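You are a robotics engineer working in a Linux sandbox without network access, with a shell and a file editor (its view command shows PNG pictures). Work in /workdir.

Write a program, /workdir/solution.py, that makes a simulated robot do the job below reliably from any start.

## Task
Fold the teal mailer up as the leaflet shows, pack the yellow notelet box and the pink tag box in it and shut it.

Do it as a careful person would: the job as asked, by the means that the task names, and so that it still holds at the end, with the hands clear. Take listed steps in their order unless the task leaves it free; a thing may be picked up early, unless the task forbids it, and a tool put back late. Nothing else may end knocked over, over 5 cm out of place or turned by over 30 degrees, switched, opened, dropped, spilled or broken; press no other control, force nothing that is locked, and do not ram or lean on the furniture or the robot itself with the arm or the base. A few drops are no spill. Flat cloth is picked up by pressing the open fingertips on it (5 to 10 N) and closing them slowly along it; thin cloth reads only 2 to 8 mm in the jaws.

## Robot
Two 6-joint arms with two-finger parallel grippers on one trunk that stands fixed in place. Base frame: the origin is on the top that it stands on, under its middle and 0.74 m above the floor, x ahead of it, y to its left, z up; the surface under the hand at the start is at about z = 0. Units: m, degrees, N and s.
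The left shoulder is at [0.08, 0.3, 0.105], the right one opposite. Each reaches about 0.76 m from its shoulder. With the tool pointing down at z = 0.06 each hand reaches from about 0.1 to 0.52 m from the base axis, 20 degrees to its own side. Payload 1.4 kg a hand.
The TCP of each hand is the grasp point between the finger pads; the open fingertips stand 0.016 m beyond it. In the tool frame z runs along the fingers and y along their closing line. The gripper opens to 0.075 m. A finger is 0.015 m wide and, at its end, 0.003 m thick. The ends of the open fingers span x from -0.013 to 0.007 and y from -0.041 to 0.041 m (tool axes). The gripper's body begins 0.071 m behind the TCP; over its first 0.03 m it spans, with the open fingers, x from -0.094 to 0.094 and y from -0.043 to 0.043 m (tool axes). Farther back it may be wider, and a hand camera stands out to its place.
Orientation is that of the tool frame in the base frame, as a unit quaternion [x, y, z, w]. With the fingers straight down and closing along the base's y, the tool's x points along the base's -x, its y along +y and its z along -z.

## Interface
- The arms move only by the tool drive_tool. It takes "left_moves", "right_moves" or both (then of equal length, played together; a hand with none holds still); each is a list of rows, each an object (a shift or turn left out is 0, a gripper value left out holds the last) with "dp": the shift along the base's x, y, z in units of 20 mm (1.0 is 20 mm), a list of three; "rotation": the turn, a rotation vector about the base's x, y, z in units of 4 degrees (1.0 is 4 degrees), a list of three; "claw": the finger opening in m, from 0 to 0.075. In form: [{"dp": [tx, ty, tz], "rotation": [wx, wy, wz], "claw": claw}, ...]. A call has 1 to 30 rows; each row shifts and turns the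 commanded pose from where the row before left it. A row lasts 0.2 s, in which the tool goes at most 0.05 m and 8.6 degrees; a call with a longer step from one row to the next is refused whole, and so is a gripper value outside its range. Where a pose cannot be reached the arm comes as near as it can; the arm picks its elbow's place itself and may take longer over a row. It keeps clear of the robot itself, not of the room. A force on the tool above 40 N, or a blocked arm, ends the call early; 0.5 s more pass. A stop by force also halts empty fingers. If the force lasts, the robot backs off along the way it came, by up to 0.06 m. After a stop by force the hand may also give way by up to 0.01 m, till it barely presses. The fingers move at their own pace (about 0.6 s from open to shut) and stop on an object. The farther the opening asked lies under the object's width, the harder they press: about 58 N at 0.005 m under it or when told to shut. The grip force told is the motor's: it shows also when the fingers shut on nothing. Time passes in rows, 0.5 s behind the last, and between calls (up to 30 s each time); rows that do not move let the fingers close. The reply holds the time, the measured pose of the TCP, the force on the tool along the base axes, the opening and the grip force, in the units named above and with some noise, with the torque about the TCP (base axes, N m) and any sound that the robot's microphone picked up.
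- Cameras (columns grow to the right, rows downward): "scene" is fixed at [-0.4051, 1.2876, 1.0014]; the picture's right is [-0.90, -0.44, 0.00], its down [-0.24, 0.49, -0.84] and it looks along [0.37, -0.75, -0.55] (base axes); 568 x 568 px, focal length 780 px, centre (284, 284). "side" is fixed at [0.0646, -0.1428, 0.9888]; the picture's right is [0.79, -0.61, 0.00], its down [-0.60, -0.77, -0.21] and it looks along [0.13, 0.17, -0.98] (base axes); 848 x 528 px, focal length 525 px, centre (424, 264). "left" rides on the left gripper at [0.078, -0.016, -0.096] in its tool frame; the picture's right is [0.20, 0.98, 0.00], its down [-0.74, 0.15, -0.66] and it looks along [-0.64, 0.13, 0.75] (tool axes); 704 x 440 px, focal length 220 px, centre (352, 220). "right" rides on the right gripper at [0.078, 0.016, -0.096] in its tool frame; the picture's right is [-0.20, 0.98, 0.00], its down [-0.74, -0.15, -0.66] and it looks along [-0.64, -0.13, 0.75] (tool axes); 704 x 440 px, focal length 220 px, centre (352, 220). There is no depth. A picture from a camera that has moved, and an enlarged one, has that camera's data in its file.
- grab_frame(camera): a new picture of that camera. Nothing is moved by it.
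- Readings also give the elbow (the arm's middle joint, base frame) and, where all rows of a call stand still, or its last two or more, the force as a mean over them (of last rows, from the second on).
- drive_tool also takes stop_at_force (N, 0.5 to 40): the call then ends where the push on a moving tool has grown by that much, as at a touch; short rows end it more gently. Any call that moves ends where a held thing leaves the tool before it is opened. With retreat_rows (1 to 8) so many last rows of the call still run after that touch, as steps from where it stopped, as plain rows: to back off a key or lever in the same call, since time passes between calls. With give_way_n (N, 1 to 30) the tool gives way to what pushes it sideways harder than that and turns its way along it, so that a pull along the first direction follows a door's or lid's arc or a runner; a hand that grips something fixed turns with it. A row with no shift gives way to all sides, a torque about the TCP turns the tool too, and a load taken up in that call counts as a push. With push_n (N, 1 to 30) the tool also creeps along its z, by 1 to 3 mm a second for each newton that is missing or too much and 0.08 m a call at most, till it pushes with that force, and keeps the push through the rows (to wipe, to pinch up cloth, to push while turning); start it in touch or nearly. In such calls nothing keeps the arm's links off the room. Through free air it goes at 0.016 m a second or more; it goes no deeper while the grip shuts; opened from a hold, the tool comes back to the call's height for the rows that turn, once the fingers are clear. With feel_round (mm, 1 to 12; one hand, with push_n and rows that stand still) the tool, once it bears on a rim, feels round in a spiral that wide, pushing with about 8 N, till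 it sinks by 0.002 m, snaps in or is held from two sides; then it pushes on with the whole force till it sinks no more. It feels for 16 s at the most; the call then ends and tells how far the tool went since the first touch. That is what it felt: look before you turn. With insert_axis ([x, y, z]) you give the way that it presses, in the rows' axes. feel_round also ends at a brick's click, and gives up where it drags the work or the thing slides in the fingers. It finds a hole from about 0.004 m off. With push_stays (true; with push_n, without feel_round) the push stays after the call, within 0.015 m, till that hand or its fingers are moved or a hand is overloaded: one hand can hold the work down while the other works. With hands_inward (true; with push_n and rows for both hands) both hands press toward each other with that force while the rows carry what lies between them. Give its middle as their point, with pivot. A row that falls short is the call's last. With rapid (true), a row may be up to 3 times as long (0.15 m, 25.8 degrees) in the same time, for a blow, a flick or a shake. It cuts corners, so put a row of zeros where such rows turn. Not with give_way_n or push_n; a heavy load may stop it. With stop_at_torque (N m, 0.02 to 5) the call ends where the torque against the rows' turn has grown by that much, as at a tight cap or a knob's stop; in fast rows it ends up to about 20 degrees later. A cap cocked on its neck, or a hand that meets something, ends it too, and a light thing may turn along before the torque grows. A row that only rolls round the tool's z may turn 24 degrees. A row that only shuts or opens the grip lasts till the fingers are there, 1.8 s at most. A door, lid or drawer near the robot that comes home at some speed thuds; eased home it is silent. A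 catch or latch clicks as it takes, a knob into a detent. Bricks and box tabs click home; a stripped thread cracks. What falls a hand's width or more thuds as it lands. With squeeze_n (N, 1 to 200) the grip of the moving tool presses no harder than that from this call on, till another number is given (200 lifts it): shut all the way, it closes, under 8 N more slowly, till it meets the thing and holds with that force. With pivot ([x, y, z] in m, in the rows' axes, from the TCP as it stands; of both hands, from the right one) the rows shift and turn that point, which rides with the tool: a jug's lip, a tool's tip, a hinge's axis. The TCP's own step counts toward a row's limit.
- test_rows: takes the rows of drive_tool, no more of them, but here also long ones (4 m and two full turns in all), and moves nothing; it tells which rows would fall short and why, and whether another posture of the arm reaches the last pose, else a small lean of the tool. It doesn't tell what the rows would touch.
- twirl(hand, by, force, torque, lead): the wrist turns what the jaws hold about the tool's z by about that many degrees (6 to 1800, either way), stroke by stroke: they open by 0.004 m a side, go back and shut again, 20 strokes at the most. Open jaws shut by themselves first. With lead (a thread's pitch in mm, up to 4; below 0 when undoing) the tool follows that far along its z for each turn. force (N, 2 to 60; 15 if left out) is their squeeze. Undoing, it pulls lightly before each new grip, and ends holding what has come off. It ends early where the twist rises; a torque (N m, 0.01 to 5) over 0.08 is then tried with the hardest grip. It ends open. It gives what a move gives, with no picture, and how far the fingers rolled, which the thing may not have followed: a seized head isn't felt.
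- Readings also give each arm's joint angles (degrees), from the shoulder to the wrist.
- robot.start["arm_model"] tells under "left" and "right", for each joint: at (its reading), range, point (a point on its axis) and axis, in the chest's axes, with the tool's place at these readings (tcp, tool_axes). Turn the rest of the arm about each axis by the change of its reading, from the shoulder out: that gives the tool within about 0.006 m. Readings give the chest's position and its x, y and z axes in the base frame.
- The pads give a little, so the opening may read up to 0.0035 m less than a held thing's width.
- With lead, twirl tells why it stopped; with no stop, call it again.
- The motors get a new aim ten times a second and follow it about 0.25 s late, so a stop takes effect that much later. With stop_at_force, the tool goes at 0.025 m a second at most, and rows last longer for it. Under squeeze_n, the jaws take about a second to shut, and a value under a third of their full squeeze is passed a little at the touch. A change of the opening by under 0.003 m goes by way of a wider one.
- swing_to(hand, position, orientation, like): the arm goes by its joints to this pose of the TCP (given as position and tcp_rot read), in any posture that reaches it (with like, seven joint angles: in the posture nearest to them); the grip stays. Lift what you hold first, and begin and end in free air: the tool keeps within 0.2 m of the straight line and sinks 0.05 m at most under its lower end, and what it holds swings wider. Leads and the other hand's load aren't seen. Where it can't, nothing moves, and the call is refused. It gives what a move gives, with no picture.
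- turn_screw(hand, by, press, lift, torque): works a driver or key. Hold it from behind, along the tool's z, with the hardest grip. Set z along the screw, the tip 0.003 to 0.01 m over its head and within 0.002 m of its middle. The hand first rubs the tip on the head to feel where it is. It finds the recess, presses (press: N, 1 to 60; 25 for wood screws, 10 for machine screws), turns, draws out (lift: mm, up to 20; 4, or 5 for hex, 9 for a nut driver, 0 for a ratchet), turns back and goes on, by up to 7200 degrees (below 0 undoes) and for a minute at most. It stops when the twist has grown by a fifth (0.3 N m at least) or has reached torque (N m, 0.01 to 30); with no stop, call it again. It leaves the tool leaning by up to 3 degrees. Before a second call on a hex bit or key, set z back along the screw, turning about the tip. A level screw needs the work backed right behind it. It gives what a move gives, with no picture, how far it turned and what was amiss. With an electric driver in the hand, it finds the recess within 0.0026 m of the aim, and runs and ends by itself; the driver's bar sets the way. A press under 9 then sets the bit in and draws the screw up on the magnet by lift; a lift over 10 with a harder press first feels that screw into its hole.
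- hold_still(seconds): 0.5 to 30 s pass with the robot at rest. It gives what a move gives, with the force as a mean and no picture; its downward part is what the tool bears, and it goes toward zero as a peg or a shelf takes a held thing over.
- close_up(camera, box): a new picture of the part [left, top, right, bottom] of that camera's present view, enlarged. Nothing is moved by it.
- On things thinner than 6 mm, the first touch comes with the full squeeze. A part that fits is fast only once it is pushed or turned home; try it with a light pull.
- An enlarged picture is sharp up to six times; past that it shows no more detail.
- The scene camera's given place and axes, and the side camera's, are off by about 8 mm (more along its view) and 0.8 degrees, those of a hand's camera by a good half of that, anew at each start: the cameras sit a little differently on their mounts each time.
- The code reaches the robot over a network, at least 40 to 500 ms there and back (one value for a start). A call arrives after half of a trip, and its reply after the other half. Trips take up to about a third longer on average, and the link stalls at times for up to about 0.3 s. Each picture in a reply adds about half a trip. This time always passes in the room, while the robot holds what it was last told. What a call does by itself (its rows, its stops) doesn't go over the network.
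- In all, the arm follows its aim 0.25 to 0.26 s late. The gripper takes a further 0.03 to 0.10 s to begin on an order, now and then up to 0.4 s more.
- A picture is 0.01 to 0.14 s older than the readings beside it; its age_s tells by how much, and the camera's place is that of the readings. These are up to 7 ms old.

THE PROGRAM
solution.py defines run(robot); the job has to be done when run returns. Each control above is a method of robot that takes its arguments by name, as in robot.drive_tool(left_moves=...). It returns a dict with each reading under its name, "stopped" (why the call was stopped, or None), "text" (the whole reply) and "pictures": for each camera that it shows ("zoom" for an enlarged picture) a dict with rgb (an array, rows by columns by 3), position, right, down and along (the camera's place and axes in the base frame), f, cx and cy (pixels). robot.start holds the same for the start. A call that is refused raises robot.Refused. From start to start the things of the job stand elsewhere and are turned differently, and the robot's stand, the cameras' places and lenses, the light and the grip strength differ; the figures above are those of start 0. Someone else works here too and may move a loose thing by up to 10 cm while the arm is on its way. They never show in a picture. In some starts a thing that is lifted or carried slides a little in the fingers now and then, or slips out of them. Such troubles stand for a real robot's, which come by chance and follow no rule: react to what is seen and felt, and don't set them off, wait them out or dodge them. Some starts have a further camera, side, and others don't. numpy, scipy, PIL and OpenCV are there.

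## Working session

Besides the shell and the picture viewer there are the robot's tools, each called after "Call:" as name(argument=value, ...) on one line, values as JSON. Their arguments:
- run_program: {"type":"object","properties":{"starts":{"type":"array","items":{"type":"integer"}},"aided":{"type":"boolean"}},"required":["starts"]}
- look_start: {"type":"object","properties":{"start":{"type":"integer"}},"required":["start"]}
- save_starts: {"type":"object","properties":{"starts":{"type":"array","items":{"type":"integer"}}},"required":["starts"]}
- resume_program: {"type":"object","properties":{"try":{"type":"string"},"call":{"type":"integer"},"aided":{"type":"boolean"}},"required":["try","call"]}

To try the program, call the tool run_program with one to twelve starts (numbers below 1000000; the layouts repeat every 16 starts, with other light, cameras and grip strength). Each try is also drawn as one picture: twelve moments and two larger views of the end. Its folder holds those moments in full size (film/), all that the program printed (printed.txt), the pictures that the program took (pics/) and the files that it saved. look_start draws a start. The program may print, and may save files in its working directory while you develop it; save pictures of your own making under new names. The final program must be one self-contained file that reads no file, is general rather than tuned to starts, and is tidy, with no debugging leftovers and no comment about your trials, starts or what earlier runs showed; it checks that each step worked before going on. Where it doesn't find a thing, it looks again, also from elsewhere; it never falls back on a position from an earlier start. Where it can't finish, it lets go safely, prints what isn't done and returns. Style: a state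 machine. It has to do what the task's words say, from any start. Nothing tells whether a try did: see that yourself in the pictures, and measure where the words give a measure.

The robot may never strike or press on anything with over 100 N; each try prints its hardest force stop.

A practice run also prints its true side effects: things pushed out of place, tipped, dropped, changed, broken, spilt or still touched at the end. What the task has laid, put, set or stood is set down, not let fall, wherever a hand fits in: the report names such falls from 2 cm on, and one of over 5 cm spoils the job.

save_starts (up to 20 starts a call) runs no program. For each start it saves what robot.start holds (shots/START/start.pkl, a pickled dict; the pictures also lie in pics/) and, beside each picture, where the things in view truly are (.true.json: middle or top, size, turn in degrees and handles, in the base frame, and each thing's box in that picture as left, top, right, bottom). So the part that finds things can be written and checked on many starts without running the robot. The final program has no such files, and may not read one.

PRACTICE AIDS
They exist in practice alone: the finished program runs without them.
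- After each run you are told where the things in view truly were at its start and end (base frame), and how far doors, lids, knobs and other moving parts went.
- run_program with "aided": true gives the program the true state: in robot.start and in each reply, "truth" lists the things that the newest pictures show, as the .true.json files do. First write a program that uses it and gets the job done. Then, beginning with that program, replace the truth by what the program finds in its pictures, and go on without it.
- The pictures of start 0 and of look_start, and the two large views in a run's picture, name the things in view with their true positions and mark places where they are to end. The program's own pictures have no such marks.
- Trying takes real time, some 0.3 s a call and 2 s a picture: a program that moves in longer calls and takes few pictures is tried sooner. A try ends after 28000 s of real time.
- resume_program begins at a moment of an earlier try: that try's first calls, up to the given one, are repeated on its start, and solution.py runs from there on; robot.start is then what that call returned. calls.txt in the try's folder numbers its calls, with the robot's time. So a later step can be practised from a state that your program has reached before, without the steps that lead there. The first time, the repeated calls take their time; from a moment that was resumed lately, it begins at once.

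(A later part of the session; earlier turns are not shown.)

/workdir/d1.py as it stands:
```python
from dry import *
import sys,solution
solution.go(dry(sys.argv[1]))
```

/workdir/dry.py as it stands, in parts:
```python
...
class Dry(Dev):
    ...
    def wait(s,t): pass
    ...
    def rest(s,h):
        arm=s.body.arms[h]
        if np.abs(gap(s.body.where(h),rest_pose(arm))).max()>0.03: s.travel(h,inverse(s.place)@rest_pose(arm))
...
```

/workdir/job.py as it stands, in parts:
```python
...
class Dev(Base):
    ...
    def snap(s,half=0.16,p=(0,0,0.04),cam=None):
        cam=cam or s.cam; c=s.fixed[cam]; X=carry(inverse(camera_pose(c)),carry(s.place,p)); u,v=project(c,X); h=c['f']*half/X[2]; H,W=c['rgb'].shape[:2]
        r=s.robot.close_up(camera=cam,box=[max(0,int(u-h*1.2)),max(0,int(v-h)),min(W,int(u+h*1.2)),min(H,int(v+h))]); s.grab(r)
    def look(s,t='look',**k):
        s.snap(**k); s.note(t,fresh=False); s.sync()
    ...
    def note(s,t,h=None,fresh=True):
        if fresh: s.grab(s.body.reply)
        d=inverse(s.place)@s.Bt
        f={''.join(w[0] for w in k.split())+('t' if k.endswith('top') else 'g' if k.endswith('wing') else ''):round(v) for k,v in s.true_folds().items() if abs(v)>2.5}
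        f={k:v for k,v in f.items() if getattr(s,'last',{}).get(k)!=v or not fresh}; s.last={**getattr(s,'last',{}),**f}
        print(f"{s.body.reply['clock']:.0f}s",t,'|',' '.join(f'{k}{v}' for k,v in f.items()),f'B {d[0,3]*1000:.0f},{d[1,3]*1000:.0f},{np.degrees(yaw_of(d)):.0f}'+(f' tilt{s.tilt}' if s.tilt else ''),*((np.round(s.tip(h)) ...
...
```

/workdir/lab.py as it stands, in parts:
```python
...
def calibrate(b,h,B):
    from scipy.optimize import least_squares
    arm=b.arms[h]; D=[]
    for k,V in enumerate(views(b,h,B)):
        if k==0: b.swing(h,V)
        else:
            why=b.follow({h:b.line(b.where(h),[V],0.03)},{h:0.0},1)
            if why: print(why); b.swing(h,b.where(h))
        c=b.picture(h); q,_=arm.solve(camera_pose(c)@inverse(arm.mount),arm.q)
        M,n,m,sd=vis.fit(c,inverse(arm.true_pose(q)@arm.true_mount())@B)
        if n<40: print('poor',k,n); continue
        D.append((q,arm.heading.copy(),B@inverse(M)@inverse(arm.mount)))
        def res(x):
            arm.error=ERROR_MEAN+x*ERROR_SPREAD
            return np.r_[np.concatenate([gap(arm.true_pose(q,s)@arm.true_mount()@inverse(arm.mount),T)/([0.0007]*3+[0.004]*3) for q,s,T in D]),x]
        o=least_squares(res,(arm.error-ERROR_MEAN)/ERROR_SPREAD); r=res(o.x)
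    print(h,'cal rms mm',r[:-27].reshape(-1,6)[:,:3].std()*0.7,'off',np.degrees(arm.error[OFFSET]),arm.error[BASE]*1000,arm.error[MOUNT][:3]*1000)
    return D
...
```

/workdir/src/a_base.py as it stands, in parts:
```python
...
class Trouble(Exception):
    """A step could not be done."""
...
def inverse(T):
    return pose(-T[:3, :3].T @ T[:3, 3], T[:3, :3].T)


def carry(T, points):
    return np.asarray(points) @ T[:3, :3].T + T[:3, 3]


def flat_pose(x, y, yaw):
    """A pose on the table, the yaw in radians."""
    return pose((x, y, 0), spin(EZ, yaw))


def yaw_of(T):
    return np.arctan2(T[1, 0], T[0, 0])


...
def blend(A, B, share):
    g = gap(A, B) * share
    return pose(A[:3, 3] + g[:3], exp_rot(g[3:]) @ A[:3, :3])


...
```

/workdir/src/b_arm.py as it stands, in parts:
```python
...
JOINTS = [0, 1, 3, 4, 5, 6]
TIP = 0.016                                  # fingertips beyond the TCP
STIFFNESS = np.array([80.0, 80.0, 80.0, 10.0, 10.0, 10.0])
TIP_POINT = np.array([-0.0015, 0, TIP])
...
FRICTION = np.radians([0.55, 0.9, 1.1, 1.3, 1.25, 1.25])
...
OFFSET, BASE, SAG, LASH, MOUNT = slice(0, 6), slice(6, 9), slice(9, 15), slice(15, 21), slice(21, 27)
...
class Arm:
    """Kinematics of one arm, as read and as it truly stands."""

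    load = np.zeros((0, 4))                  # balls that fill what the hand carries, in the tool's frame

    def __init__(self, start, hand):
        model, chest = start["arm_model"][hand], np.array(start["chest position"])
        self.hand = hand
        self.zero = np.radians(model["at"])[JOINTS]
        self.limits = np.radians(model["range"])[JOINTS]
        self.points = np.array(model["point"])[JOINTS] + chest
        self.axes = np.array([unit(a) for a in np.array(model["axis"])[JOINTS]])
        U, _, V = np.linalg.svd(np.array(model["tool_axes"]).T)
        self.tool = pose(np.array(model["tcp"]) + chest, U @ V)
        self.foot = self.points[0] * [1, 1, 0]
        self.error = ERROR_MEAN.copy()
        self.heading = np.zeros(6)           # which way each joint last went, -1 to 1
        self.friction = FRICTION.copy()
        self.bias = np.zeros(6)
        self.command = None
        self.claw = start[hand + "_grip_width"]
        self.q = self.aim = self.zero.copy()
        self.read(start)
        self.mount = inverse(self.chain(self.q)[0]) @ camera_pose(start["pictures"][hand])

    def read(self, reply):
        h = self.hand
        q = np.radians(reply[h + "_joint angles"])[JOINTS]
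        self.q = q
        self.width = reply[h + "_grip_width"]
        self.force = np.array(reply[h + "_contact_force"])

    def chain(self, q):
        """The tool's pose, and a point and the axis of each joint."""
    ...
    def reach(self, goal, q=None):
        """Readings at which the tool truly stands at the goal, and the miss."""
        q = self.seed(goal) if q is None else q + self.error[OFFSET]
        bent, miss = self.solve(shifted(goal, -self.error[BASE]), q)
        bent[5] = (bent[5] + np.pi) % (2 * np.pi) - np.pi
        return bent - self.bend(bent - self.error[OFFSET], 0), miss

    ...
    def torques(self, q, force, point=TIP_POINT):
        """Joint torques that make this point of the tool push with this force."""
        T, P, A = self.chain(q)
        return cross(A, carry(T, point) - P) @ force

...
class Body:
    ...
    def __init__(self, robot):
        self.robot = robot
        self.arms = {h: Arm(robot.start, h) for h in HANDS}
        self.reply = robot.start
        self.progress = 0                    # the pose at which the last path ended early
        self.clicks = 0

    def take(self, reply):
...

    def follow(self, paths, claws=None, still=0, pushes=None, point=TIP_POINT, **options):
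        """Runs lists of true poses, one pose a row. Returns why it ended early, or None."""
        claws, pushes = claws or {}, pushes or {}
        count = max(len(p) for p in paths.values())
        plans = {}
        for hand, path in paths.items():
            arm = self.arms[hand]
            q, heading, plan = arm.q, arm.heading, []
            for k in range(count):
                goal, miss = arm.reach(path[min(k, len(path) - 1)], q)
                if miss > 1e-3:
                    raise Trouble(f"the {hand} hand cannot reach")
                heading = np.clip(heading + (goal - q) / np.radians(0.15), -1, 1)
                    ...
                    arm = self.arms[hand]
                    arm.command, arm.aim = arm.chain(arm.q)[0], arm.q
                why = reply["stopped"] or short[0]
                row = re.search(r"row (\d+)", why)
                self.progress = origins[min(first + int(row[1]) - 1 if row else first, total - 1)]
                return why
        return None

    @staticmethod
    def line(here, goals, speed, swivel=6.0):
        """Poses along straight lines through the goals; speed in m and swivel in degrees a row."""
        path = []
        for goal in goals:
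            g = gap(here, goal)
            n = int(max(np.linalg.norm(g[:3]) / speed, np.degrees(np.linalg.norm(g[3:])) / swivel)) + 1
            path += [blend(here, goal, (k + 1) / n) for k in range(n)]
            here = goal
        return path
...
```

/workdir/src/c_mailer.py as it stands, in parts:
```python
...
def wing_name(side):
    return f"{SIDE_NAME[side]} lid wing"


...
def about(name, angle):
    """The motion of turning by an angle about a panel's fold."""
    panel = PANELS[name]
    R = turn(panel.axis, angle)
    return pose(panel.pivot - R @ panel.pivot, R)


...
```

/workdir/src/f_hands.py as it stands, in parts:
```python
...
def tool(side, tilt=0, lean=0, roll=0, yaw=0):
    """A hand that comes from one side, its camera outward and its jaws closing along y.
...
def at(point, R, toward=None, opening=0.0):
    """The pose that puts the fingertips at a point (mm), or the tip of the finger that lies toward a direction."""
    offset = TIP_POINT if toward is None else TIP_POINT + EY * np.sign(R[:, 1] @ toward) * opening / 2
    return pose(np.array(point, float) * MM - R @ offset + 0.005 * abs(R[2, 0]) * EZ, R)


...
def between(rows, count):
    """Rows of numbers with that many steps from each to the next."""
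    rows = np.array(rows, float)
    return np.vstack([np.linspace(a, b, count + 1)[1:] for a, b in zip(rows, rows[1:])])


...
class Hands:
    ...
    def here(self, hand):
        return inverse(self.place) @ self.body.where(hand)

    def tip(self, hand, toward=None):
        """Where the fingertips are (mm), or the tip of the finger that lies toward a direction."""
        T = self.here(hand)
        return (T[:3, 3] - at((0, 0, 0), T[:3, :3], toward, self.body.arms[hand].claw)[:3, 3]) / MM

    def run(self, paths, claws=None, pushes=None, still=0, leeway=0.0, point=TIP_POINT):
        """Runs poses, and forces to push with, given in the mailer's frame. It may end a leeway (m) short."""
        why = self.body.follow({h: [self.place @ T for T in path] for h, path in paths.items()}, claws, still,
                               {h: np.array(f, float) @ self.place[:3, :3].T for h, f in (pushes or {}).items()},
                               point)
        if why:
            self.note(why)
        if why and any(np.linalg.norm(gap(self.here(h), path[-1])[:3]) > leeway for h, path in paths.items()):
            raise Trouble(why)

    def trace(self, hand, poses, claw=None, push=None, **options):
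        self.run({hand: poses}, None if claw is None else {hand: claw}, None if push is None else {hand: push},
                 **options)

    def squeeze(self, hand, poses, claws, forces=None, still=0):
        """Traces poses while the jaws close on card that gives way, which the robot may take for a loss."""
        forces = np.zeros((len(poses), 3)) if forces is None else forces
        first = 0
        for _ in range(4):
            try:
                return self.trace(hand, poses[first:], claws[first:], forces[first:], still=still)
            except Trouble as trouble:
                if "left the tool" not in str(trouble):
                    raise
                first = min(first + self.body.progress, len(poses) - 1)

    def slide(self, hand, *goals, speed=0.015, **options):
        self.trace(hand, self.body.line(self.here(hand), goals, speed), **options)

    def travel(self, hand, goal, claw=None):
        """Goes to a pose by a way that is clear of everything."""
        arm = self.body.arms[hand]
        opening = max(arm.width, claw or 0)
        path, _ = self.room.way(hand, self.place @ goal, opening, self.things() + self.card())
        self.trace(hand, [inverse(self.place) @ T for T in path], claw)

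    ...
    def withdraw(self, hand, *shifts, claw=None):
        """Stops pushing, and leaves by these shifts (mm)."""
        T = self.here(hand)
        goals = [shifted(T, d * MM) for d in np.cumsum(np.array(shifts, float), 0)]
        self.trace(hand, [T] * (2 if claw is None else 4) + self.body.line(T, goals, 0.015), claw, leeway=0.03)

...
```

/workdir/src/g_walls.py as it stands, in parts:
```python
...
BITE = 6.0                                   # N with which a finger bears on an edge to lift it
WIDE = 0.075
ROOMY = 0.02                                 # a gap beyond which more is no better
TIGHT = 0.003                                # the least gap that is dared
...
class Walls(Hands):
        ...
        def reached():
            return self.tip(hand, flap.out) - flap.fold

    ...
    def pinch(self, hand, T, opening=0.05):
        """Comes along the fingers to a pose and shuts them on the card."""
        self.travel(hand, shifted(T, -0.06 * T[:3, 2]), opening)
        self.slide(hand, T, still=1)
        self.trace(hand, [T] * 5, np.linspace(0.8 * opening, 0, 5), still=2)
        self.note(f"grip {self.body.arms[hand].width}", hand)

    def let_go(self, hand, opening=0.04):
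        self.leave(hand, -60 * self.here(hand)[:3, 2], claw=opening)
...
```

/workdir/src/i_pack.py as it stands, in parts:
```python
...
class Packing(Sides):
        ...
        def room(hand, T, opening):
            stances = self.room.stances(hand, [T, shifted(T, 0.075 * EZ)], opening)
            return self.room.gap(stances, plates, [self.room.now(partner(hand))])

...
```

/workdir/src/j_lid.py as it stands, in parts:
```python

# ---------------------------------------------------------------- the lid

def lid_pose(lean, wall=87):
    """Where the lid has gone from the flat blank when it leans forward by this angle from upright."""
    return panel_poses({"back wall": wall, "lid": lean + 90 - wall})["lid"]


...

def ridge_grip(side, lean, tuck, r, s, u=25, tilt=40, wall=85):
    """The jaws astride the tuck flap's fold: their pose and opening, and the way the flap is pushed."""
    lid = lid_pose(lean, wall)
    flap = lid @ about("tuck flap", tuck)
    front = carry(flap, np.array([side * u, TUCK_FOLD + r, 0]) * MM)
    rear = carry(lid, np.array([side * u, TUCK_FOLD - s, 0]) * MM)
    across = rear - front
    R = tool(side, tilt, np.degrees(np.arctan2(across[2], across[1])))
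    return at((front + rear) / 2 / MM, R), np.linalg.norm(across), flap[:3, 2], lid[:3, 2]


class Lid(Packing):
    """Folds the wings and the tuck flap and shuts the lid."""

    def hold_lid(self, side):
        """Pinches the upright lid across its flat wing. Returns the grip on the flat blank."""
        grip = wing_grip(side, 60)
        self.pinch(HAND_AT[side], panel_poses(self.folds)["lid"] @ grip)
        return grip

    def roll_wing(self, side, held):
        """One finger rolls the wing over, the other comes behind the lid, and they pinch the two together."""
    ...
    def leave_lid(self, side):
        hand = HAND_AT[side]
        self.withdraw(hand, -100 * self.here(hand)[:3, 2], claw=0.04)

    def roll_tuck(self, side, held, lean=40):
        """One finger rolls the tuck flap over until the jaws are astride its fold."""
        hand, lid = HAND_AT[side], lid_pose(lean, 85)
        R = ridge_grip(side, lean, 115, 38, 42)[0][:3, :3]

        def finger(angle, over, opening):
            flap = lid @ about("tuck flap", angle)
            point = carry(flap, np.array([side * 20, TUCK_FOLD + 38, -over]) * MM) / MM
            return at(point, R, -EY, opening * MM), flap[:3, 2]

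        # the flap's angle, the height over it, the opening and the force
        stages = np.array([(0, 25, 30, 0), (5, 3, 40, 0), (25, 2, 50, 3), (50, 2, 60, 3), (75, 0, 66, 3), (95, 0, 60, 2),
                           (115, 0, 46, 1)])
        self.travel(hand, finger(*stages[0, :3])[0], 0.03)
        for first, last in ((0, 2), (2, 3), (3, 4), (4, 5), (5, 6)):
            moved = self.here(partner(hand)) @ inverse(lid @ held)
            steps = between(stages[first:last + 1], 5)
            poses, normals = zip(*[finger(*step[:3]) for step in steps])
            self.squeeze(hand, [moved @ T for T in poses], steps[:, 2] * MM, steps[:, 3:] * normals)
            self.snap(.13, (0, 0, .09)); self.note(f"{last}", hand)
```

View /workdir/v/a.png

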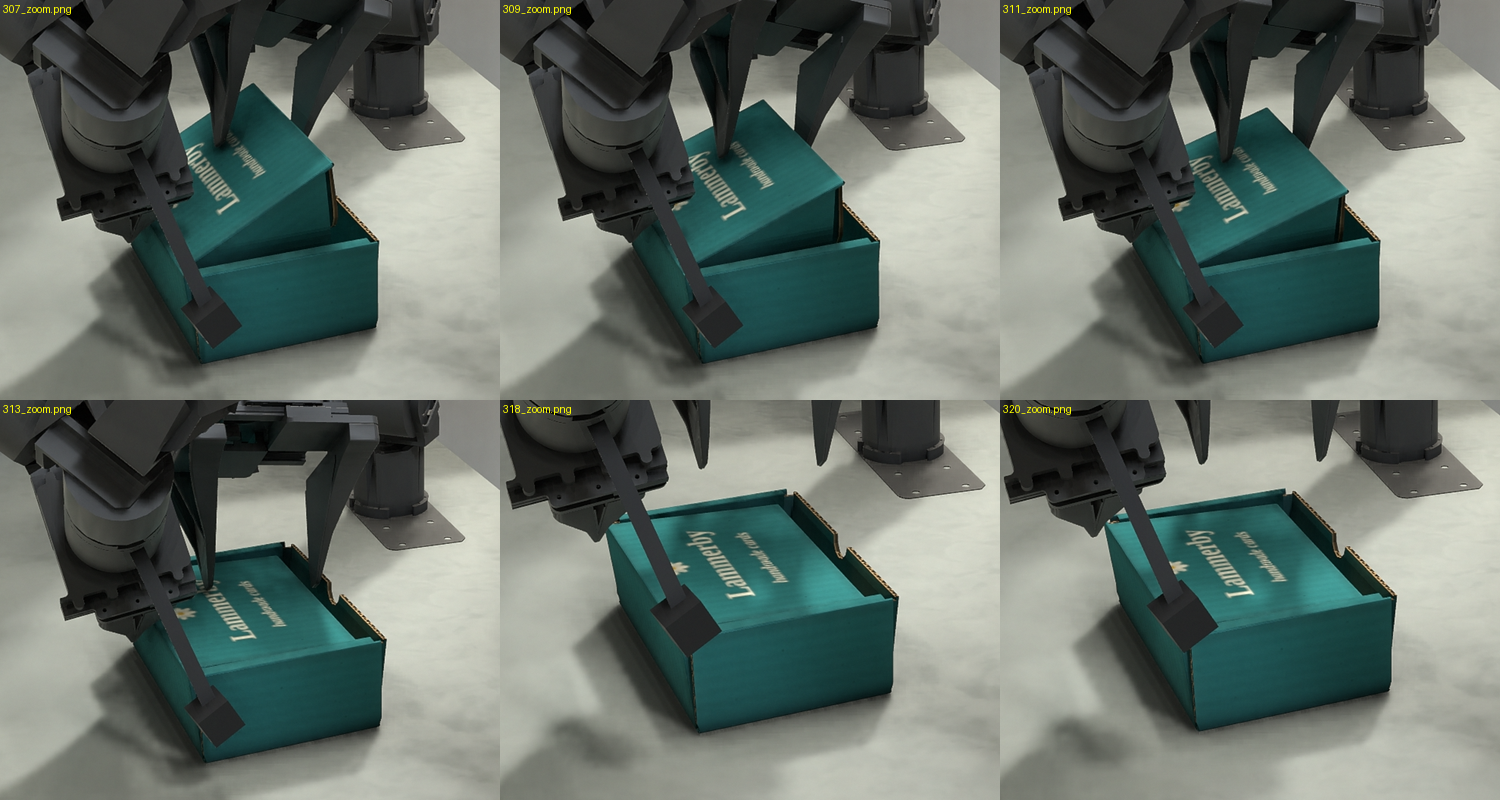

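```bash
cd /workdir; python3 - <<'E'
p='src/j_lid.py'; s=open(p).read()
s=s[:s.index("def ridge_grip")]+'''def ridge_grip(lean, tuck, r, s):
    """The right hand astride the tuck flap's fold, its fingertips r and s (mm) from it: its pose and opening."""
    lid = lid_pose(lean)
    front = carry(lid @ about("tuck flap", tuck), np.array([15, TUCK_FOLD + r, 0]) * MM)
    rear = carry(lid, np.array([15, TUCK_FOLD - s, 0]) * MM)
    across = rear - front
    R = tool(1, 40, np.degrees(np.arctan2(across[2], across[1])))
    return at((front + rear) / 2 / MM, R), np.linalg.norm(across) - 0.002


def backstop(v, z=35):
    return at((18, v, z), tool(-1, 52, -8))


'''+s[s.index("class Lid"):s.index("    def roll_tuck")]+'''    def fold_wings(self):
        """Each hand holds the lid while the other folds its wing; then both bring the wings into the mailer."""
        right = self.roll_wing(1, self.hold_lid(-1))
        self.leave_lid(-1)
        self.slide("right", lid_pose(-5) @ right, speed=0.004)
        grips = {"left": self.roll_wing(-1, right), "right": right}
        self.run({hand: [lid_pose(lean) @ G for lean in range(-5, AJAR + 1, 3)] for hand, G in grips.items()},
                 pushes={hand: -1.5 * EZ for hand in HANDS})
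        self.folds["lid"] = AJAR + 5
        self.leave_lid(1)
        self.folds[wing_name(1)] = 100
        return grips["left"]

    def roll_tuck(self, held):
        """One finger rolls the tuck flap over until the jaws are astride its fold."""
        lid, R = lid_pose(AJAR), ridge_grip(AJAR, 115, 38, 42)[0][:3, :3]

        def finger(angle, over, opening):
            flap = lid @ about("tuck flap", angle)
            return at(carry(flap, np.array([15, TUCK_FOLD + 38, -over]) * MM) / MM, R, -EY, opening * MM), flap[:3, 2]

        def moved():
            return self.here("left") @ inverse(lid @ held)

        # the flap's angle, the height over it, the opening and the force
        stages = np.array([(0, 25, 30, 0), (5, 3, 40, 0), (25, 2, 50, 3), (50, 2, 60, 4), (75, 0, 66, 4), (95, 0, 60, 3),
                           (115, 0, 45, 2)])
        self.travel("right", finger(*stages[0, :3])[0], 0.03)
        for first, last in ((0, 3), (3, 5), (5, 6)):
            steps = between(stages[first:last + 1], 5)
            poses, normals = zip(*[finger(*step[:3]) for step in steps])
            self.squeeze("right", [moved() @ T for T in poses], steps[:, 2] * MM, steps[:, 3:] * normals)
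            self.note(f"{last}", "right")
        hinge = carry(lid, LID_FOLD * MM * EY)
        shift = carry(moved(), hinge) - hinge
        self.place = self.place @ flat_pose(shift[0], shift[1], yaw_of(moved()))
        self.folds["tuck flap"] = 108
        self.leave_lid(-1)
        self.folds[wing_name(-1)] = 100

    def shut_lid(self):
        """Against the left hand behind the mailer, the right one steers the flap in and presses the lid home."""
        self.travel("left", backstop(97, 45), 0.0)
        self.slide("left", backstop(81), speed=0.008)
        self.trace("left", [backstop(v) for v in (78, 75, 73, 71, 70, 70)], push=np.outer((0, 1, 2, 2, 3, 3), -EY))
        self.note("backed", "left")
        poses, claws = zip(*[ridge_grip(*step) for step in between(
            [(AJAR, 115, 38, 42), (52, 115, 38, 44), (62, 113, 36, 46), (68, 108, 30, 46), (75, 102, 23, 46)], 4)])
        self.squeeze("right", poses, claws, [(0, 2, -4)] * len(poses), still=1)
        self.note("entered", "right")
        # the rear fingertip's place, the lean, the opening and the force backward and down
        steps = between([(0, 76, 30, 45, 0, 4), (-4, 72, 25, 74, 0, 5), (-8, 62, 15, 74, 0, 7), (-8, 60, 15, 74, 0, 9),
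                         (6, 60, 15, 74, 2, 6), (14, 60, 15, 74, 4, 5)], 4)
        poses = [at((15, v, z), tool(1, 40, lean), EY, claw * MM) for v, z, lean, claw, _, _ in steps]
        forces = steps[:, 4:] @ [EY, -EZ]
        self.squeeze("right", poses[:12], steps[:12, 3] * MM, forces[:12], still=1)
        self.note("pressed", "right")
        self.run({"right": poses[12:], "left": [backstop(v) for v in np.linspace(70, 63, 8)]},
                 pushes={"right": forces[12:], "left": -4 * EY})
        self.wait(15)
        self.note("squared", "right")
        self.withdraw("left", (0, 15, 0), (-30, 0, 50))
        self.withdraw("right", (0, -8, 3), (0, 0, 50))
        self.folds.update({"lid": 95, "tuck flap": 85})
'''
s=s.replace("def lid_pose(lean, wall=87):","AJAR = 40\n\n\ndef lid_pose(lean, wall=85):").replace("# ---------------------------------------------------------------- the lid\n\n","# ---------------------------------------------------------------- the lid\n\n")
open(p,'w').write(s)
E
cat > solution.py <<'E'
import sys; sys.path.insert(0,'/workdir')
from job import *
def go(j):
  j.look(half=.14)
  for n in BOXES: j.room.plates.pop(n,None)
  G=j.fold_wings(); j.roll_tuck(G); j.snap(.13,(0,0,.07)); j.shut_lid()
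  for h in HANDS: j.rest(h)
  j.look('off',half=.12); j.wait(30); j.look('later',half=.12)
def run(robot): go(Dev(robot,'056_start6/s8.pkl'))
E
python3 d1.py 056_start6/s8.pkl
```

```text
   squeeze/roll_wing/fold_wings right 8 P:right lid wing=8@7
   squeeze/roll_wing/fold_wings right 2 P:right lid wing=8@0
   squeeze/roll_wing/fold_wings left 8 P:left lid wing=8@7
   squeeze/roll_wing/fold_wings left 2 P:left lid wing=8@0
   squeeze/roll_tuck/go right 5 P:tuck flap=4@4
   shut_lid/go left 6 P:lid=9@5
   squeeze/shut_lid/go right 16 P:lid=5@15 P:tuck flap=4@15
   squeeze/shut_lid/go right 12 P:tuck flap=9@11
   shut_lid/go right 8 P:tuck flap=-8@7 P:lid=-1@7 P:right lid wing=-2@7
   shut_lid/go left 8 P:lid=3@7
   withdraw/shut_lid/go left 8 P:lid=3@1
   withdraw/shut_lid/go right 7 P:lid=-0@0 P:tuck flap=-8@1 P:right lid wing=-2@0
```

Call:
resume_program(try="056_start6", call=204, aided=true)

```text
start 6: the program crashed; ended at 595 s after 30 calls; force stops 0; side effects: order box flap is still touched; order box back is still touched; picture: runs/063_start6/film.png
truly, at the start (base frame, m): teal mailer middle [0.148, 0.029, 0.002], turned -102.0 degrees; yellow notelet box middle [0.258, 0.342, 0.009], turned -118.0 degrees; teal mailer inside top [0.152, 0.028, 0.003], turned -102.0 degrees; pink tag box middle [0.237, -0.314, 0.009], turned 84.0 degrees; teal mailer left lid wing middle [0.335, 0.09, 0.002], turned to 0.0 degrees (shut 90.0, open 0.0); teal mailer right lid wing middle [0.295, -0.102, 0.002], turned to 0.0 degrees (shut 90.0, open 0.0); teal mailer left back ear middle [0.253, 0.119, 0.002], turned to 0.0 degrees (shut 90.0, open 0.0); teal mailer left inner wall middle [0.185, 0.206, 0.002], turned to 0.0 degrees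 (shut 90.0, open 0.0); teal mailer left wall top middle [0.179, 0.175, 0.002], turned to 0.0 degrees (shut 90.0, open 0.0); teal mailer left outer wall middle [0.172, 0.144, 0.002], turned to -0.0 degrees (shut 90.0, open 0.0); teal mailer tuck flap middle [0.393, -0.022, 0.002], turned to -0.0 degrees (shut 90.0, open 0.0); teal mailer right back ear middle [0.208, -0.096, 0.002], turned to 0.0 degrees (shut 90.0, open 0.0); mailer leaflet middle [0.556, 0.011, 0.133], turned -80.0 degrees; teal mailer lid middle [0.314, -0.006, 0.002], turned to -0.0 degrees (shut 90.0, open 0.0); teal mailer right inner wall middle [0.111, -0.149, 0.002], turned to 0.0 degrees (shut 90.0, open 0.0); teal mailer back wall middle [0.232, 0.011, 0.002], turned to -0.0 degrees (shut 90.0, open 0.0)
truly, at the end (base frame, m): teal mailer middle [0.263, -0.012, 0.002], turned -86.0 degrees; yellow notelet box middle [0.264, -0.016, 0.012], turned 95.0 degrees; teal mailer inside top [0.267, -0.012, 0.003], turned -86.0 degrees; pink tag box middle [0.268, -0.01, 0.029], turned -85.0 degrees; teal mailer back wall middle [0.322, -0.007, 0.031], turned to 84.1 degrees (shut 90.0, open 0.0); teal mailer tuck flap middle [0.239, -0.014, 0.112], turned to 115.8 degrees (shut 90.0, open 0.0); teal mailer lid middle [0.286, -0.01, 0.098], turned to 51.2 degrees (shut 90.0, open 0.0); teal mailer right lid wing middle [0.277, -0.083, 0.084], turned to 103.1 degrees (shut 90.0, open 0.0); teal mailer right wall top middle [0.27, -0.097, 0.06], turned to 88.3 degrees (shut 90.0, open 0.0); teal mailer right back ear middle [0.304, -0.094, 0.032], turned to 89.4 degrees (shut 90.0, open 0.0); teal mailer left back ear middle [0.291, 0.075, 0.032], turned to 89.4 degrees (shut 90.0, open 0.0);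 teal mailer left lid wing middle [0.266, 0.06, 0.084], turned to 103.3 degrees (shut 90.0, open 0.0); teal mailer front wall middle [0.205, -0.017, 0.03], turned to 86.7 degrees (shut 90.0, open 0.0); teal mailer right inner wall middle [0.269, -0.093, 0.031], turned to 91.0 degrees (shut 90.0, open 0.0); teal mailer right outer wall middle [0.27, -0.1, 0.031], turned to 89.5 degrees (shut 90.0, open 0.0); teal mailer right front ear middle [0.236, -0.1, 0.031], turned to 89.5 degrees (shut 90.0, open 0.0)
truly, parts that move: teal mailer left lid wing turns from 90 (shut) to 0 (open) degrees: 0 at the start, 0 to 172 on the way, 103.3 at the end; teal mailer right lid wing turns from 90 (shut) to 0 (open) degrees: 0 at the start, -1.2 to 172 on the way, 103.1 at the end; teal mailer left back ear turns from 90 (shut) to 0 (open) degrees: 0 at the start, 0 to 89.4 on the way, 89.4 at the end; teal mailer left inner wall turns from 90 (shut) to 0 (open) degrees: 0 at the start, 0 to 92.3 on the way, 92.3 at the end; teal mailer left wall top turns from 90 (shut) to 0 (open) degrees: 0 at the start, 0 to 87 on the way, 87 at the end; teal mailer left outer wall turns from 90 (shut) to 0 (open) degrees: -0 at the start, -0 to 89.5 on the way, 89.5 at the end; teal mailer tuck flap turns from 90 (shut) to 0 (open) degrees: -0 at the start, -0 to 115.8 on the way, 115.8 at the end; teal mailer right back ear turns from 90 (shut) to 0 (open) degrees: 0 at the start, 0 to 89.4 on the way, 89.4 at the end
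3] [4 0 1]
548s 7 [ 57. 156.   4.] | rlwg172 B -5,-3,-1 [53 61 99] [ 0 -2  1]
549s width 0.0051 |  B -5,-3,-0 [53 62 99] [ 2 -2 -1]
557s 2 [-108.  157.    9.] | llwg18 B 3,-13,1 [-104   55   97] [-2  6  0]
559s 3 [-99. 158.  28.] | llwg62 B 3,-17,1 [-95  40 101] [-4  4  0]
561s 5 [-60. 158.  32.] | llwg128 B 2,-5,-1 [-56  48 101] [-3 -2 -1]
564s 7 [-56. 158.  -0.] | llwg172 B 3,-2,-1 [-51  64 100] [-1 -2  0]
565s width 0.0062 |  B 3,-2,-1 [-52  65 100] [-2 -2  0]
579s 3 | rlwg103 tf31 l49 B -2,-2,0 [ 10 -12 152] [-1  2  7]
582s 5 | tf96 B -4,3,2 [ 12  -9 110] [ 1 -1  5]
    584s {'stopped in row 5 (right hand)': 'the held thing left the tool; the commanded pose is now the measured one'}
584s stopped in row 5 (right hand): the held thing left the tool; the commanded pose is now the measured one | tf114 B -4,4,2
585s 6 | tf115 B -4,4,2 [  9  -2 108] [ 1 -1  5]
    595s {'stopped in row 6 (right hand)': 'the held thing left the tool; the commanded pose is now the measured one'}
595s stopped in row 6 (right hand): the held thing left the tool; the commanded pose is now the measured one | liw92 llwg103 tf116 l51 B 2,3,3
Traceback (most recent call last):
  File "solution.py", line 9, in run
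    def run(robot): go(Dev(robot,'056_start6/s8.pkl'))
                    ~~^^^^^^^^^^^^^^^^^^^^^^^^^^^^^^^^
  File "solution.py", line 6, in go
    G=j.fold_wings(); j.roll_tuck(G); j.snap(.13,(0,0,.07)); j.shut_lid()
                                                             ~~~~~~~~~~^^
  File "/workdir/src/j_lid.py", line 110, in shut_lid
    self.trace("left", [backstop(v) for v in (78, 75, 73, 71, 70, 70)], push=np.outer((0, 1, 2, 2, 3, 3), -EY))
    ~~~~~~~~~~^^^^^^^^^^^^^^^^^^^^^^^^^^^^^^^^^^^^^^^^^^^^^^^^^^^^^^^^^^^^^^^^^^^^^^^^^^^^^^^^^^^^^^^^^^^^^^^^^
  File "/workdir/src/f_hands.py", line 89, in trace
    self.run({hand: poses}, None if claw is None else {hand: claw}, None if push is None else {hand: push},
    ~~~~~~~~^^^^^^^^^^^^^^^^^^^^^^^^^^^^^^^^^^^^^^^^^^^^^^^^^^^^^^^^^^^^^^^^^^^^^^^^^^^^^^^^^^^^^^^^^^^^^^^
  File "/workdir/src/f_hands.py", line 86, in run
    raise Trouble(why)
lab.Trouble: stopped in row 6 (right hand): the held thing left the tool; the commanded pose is now the measured one
```

```bash
cd /workdir; python3 - <<'E'
import re
p='src/b_arm.py'; s=open(p).read()
a=s.index("    def follow("); b=s.index("    @staticmethod\n    def line")
s=s[:a]+'''    def lead(self, hand, path, pushes, point):
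        """For each true pose: the pose to command, the way the joints go and the angles they aim at."""
        arm = self.arms[hand]
        q, heading, plan = arm.q, arm.heading, []
        for T, push in zip(path, pushes):
            goal, miss = arm.reach(T, q)
            if miss > 1e-3:
                raise Trouble(f"the {hand} hand cannot reach")
            heading = np.clip(heading + (goal - q) / np.radians(0.15), -1, 1)
            q = goal
            aim = q + (FRICTION - arm.error[LASH]) * heading + arm.torques(q, push, point) / STIFFNESS
            aim = np.clip(aim, arm.limits[:, 0] + 0.01, arm.limits[:, 1] - 0.01)
            plan.append((arm.chain(aim)[0], heading, aim))
        return plan

    def play(self, plans, claws, first):
        """Sends the plans from a step on. Returns why they ended early, or None, and the step reached."""
        rows, states, origins = {h: [] for h in plans}, {h: [] for h in plans}, []
        last = {h: self.arms[h].command for h in plans}
        for k in range(first, len(next(iter(plans.values())))):
            steps = {h: gap(last[h], plans[h][k][0]) for h in plans}
            parts = max(int(max(np.linalg.norm(s[:3]) / 0.048, np.linalg.norm(s[3:]) / 0.147)) + 1
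                        for s in steps.values())
            for hand, step in steps.items():
                row = {"dp": (step[:3] / parts / 0.02).tolist(),
                       "rotation": (np.degrees(step[3:]) / parts / 4).tolist()}
                if hand in claws:
                    row["claw"] = self.arms[hand].claw = float(np.clip(claws[hand][k], 0, WIDE))
                state = plans[hand][k]
                rows[hand] += [row] * parts
                states[hand] += [(blend(last[hand], state[0], (i + 1) / parts),) + state[1:] for i in range(parts)]
                last[hand] = state[0]
            origins += [k] * parts
        total = len(origins)
        size = -(-total // -(-total // 30))
        for row in range(0, total, size):
            reply = self.take(self.robot.drive_tool(**{h + "_moves": r[row:row + size] for h, r in rows.items()}))
            for hand in plans:
                arm = self.arms[hand]
                arm.command, arm.heading, arm.aim = states[hand][min(row + size, total) - 1]
            why = reply["stopped"] or next((f"{k}: {reply[k]}" for k in reply if "out of reach" in k), None)
            if why:
                for hand in HANDS if reply["stopped"] else plans:
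                    arm = self.arms[hand]
                    arm.command, arm.aim = arm.chain(arm.q)[0], arm.q
                number = re.search(r"row (\\d+)", why)
                return why, origins[min(row + int(number[1]) - 1 if number else row, total - 1)]
        return None, None

    def follow(self, paths, claws, pushes, still=0, point=TIP_POINT):
        """Runs lists of true poses, one pose a row. Returns why it ended early, or None.

        Card that gives way between the jaws looks to the robot like a loss; then both hands go on.
        """
        count = max(len(path) for path in paths.values()) + still

        def padded(rows):
            return list(rows) + [rows[-1]] * (count - len(rows))

        plans = {h: self.lead(h, padded(path), padded(np.atleast_2d(pushes.get(h, np.zeros(3)))), point)
                 for h, path in paths.items()}
        claws = {h: padded(np.atleast_1d(claw)) for h, claw in claws.items()}
        idle = {h: [(arm.command, arm.heading, arm.aim)] * count for h, arm in self.arms.items()
                if h not in paths and arm.command is not None}
        step = 0
        for _ in range(6):
            why, step = self.play(plans, claws, step)
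            lost = [h for h, arm in self.arms.items() if arm.width < arm.needs]
            if lost:
                return f"the {lost[0]} hand lost its grip"
            if not why or "left the tool" not in why:
                break
            plans.update(idle)
        return why

'''+s[b:]
s=s.replace("        self.progress = 0                    # the pose at which the last path ended early\n","")
s=s.replace("        self.friction = FRICTION.copy()\n        self.bias = np.zeros(6)\n","")
s=s.replace("    load = np.zeros((0, 4))                  # balls that fill what the hand carries, in the tool's frame\n","    load = np.zeros((0, 4))                  # balls that fill what the hand carries, in the tool's frame\n    needs = -1.0                             # the opening below which it has lost what it grips\n")
s=s.replace("TIP = 0.016 ","WIDE = 0.075\nTIP = 0.016 ")
open(p,'w').write(s)
p='src/f_hands.py'; s=open(p).read()
a=s.index("    def squeeze("); b=s.index("    def slide(")
s=s[:a]+s[b:]
s=s.replace('''claws, still,
                               {h: np.array(f, float) @ self.place[:3, :3].T for h, f in (pushes or {}).items()},
                               point)''','''claws or {},
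                               {h: np.array(f, float) @ self.place[:3, :3].T for h, f in (pushes or {}).items()},
                               still, point)''')
s=s.replace('''        T = self.here(hand)
        goals = [shifted''','''        T = self.here(hand)
        self.body.arms[hand].needs = Arm.needs
        goals = [shifted''')
open(p,'w').write(s)
for p in ('src/h_sides.py','src/j_lid.py'):
    s=open(p).read().replace("self.squeeze(","self.trace("); open(p,'w').write(s)
p='src/g_walls.py'; s=open(p).read().replace("WIDE = 0.075\n","")
s=s.replace('''        self.note(f"grip {self.body.arms[hand].width}", hand)
''','''        self.note(f"grip {self.body.arms[hand].width}", hand)
        self.body.arms[hand].needs = 0.0008
''')
open(p,'w').write(s)
s=open('lab.py').read().replace("{h:0.0},1)","{h:0.0},{},1)"); open('lab.py','w').write(s)
E
python3 d1.py 056_start6/s8.pkl | wc -l; sed -i 's/G=j.fold_wings(); j.roll_tuck(G); j.snap(.13,(0,0,.07)); j.shut_lid()/G=j.fold_wings(); j.roll_tuck(G); j.shut_lid()/' solution.py
```

```text
12
```

Call:
resume_program(try="056_start6", call=204, aided=true)

```text
start 6: the program ran to its end; ended at 661 s after 39 calls; force stops 0; side effects: none; picture: runs/064_start6/film.png
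truly, at the start (base frame, m): teal mailer middle [0.148, 0.029, 0.002], turned -102.0 degrees; yellow notelet box middle [0.258, 0.342, 0.009], turned -118.0 degrees; teal mailer inside top [0.152, 0.028, 0.003], turned -102.0 degrees; pink tag box middle [0.237, -0.314, 0.009], turned 84.0 degrees; teal mailer left lid wing middle [0.335, 0.09, 0.002], turned to 0.0 degrees (shut 90.0, open 0.0); teal mailer right lid wing middle [0.295, -0.102, 0.002], turned to 0.0 degrees (shut 90.0, open 0.0); teal mailer left back ear middle [0.253, 0.119, 0.002], turned to 0.0 degrees (shut 90.0, open 0.0); teal mailer left inner wall middle [0.185, 0.206, 0.002], turned to 0.0 degrees (shut 90.0, open 0.0); teal mailer left wall top middle [0.179, 0.175, 0.002], turned to 0.0 degrees (shut 90.0, open 0.0); teal mailer left outer wall middle [0.172, 0.144, 0.002], turned to -0.0 degrees (shut 90.0, open 0.0); teal mailer tuck flap middle [0.393, -0.022, 0.002], turned to -0.0 degrees (shut 90.0, open 0.0); teal mailer right back ear middle [0.208, -0.096, 0.002], turned to 0.0 degrees (shut 90.0, open 0.0); mailer leaflet middle [0.556, 0.011, 0.133], turned -80.0 degrees; teal mailer lid middle [0.314, -0.006, 0.002], turned to -0.0 degrees (shut 90.0, open 0.0); teal mailer right inner wall middle [0.111, -0.149, 0.002], turned to 0.0 degrees (shut 90.0, open 0.0); teal mailer back wall middle [0.232, 0.011, 0.002], turned to -0.0 degrees (shut 90.0, open 0.0)
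truly, at the end (base frame, m): teal mailer middle [0.254, -0.017, 0.002], turned -87.0 degrees; yellow notelet box middle [0.256, -0.02, 0.012], turned 92.0 degrees; pink tag box middle [0.258, -0.014, 0.029], turned -88.0 degrees; teal mailer right wall top middle [0.258, -0.102, 0.06], turned to 88.3 degrees (shut 90.0, open 0.0); teal mailer right outer wall middle [0.258, -0.105, 0.031], turned to 89.5 degrees (shut 90.0, open 0.0); teal mailer right front ear middle [0.224, -0.104, 0.032], turned to 89.4 degrees (shut 90.0, open 0.0); teal mailer right lid wing middle [0.262, -0.088, 0.047], turned to 103.2 degrees (shut 90.0, open 0.0); teal mailer right inner wall middle [0.258, -0.098, 0.031], turned to 91.0 degrees (shut 90.0, open 0.0); teal mailer left wall top middle [0.249, 0.069, 0.06], turned to 86.8 degrees (shut 90.0, open 0.0); teal mailer left outer wall middle [0.249, 0.072, 0.031], turned to 89.5 degrees (shut 90.0, open 0.0); teal mailer left back ear middle [0.284, 0.07, 0.032], turned to 89.4 degrees (shut 90.0, open 0.0); teal mailer left lid wing middle [0.254, 0.056, 0.047], turned to 103.2 degrees (shut 90.0, open 0.0); teal mailer left inner wall middle [0.249, 0.065, 0.031], turned to 92.4 degrees (shut 90.0, open 0.0); teal mailer left front ear middle [0.214, 0.067, 0.032], turned to 89.4 degrees (shut 90.0, open 0.0); teal mailer lid middle [0.262, -0.016, 0.067], turned to 88.0 degrees (shut 90.0, open 0.0); teal mailer tuck flap middle [0.203, -0.019, 0.049], turned to 86.8 degrees (shut 90.0, open 0.0)
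truly, parts that move: teal mailer left lid wing turns from 90 (shut) to 0 (open) degrees: 0 at the start, 0 to 172 on the way, 103.2 at the end; teal mailer right lid wing turns from 90 (shut) to 0 (open) degrees: 0 at the start, -1.2 to 172 on the way, 103.2 at the end; teal mailer left back ear turns from 90 (shut) to 0 (open) degrees: 0 at the start, 0 to 89.4 on the way, 89.4 at the end; teal mailer left inner wall turns from 90 (shut) to 0 (open) degrees: 0 at the start, 0 to 92.4 on the way, 92.4 at the end; teal mailer left wall top turns from 90 (shut) to 0 (open) degrees: 0 at the start, 0 to 87 on the way, 86.8 at the end; teal mailer left outer wall turns from 90 (shut) to 0 (open) degrees: -0 at the start, -0 to 89.5 on the way, 89.5 at the end; teal mailer tuck flap turns from 90 (shut) to 0 (open) degrees: -0 at the start, -0 to 109.5 on the way, 86.8 at the end; teal mailer right back ear turns from 90 (shut) to 0 (open) degrees: 0 at the start, 0 to 0 on the way, 0 at the end
526s look | lwtt87 lbe89 low90 riw91 rwtt88 row90 fw87 rfe90 B 0,0,0
534s grip 0.0022 | bw84 B -1,3,-1 [-62  70 103] [ 1 -2 -1]
541s 2 [104. 157.  12.] | rlwg17 B -1,-3,-2 tilt1 [103  62 103] [3 4 0]
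542s 3 [ 99. 157.  21.] | rlwg41 B -1,-12,-3 tilt1 [ 98  52 106] [4 5 0]
544s 5 [ 65. 160.  31.] | rlwg122 B -4,-4,-1 [ 62  53 106] [ 3 -1  1]
547s 7 [ 57. 157.   5.] | rlwg172 B -5,5,-1 tilt1 [ 53  66 102] [ 2 -3  0]
548s width 0.0049 |  B -5,6,-1 [ 53  69 101] [ 2 -2  0]
556s 2 [-107.  156.    7.] | llwg19 B 1,-13,1 tilt1 [-106   56  102] [-1  5  0]
557s 3 [-98. 156.  24.] | llwg56 B 1,-22,2 tilt1 [-97  38 105] [-3  4  0]
560s 5 [-61. 158.  28.] | llwg129 B -0,-18,0 tilt1 [-60  41 105] [-4 -3 -1]
562s 7 [-58. 157.   1.] | llwg172 B 2,-16,0 tilt1 [-56  51 103] [-2 -2  0]
563s width 0.0055 |  B 4,-15,0 tilt1 [-54  51 102] [-6 -2  0]
578s 3 | rlwg103 tf29 l50 B 2,-0,1 [ 12 -14 152] [-1  3  7]
581s 5 | tf88 B 1,4,2 [ 14 -13 112] [ 0 -2  4]
583s 6 | tf108 l49 B 0,6,3 [ 12  -3 111] [ 0 -3  6]
592s backed | llwg103 tf110 B 1,7,2 [18 76 34] [0 7 1]
596s entered | tf89 l88 B 2,5,3 [ 17 -25  65] [ 0 -3  4]
600s pressed | tf86 l90 fw84 rfe89 B 1,-4,3 tilt5 [ 16 -33  55] [ 4  2 16]
618s squared | tf93 l93 B -2,-8,5 [ 15 -20  52] [ 2 -8  6]
629s off | liw92 lwtt87 lbe89 rlwg103 low90 llwg103 riw91 lfe89 rwtt88 row90 l88 rfe89 B 5,-7,2
660s later | liw92 lwtt87 lbe89 rlwg103 low90 llwg103 riw91 lfe89 rwtt88 row90 l88 rfe89 B 0,0,-0
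```

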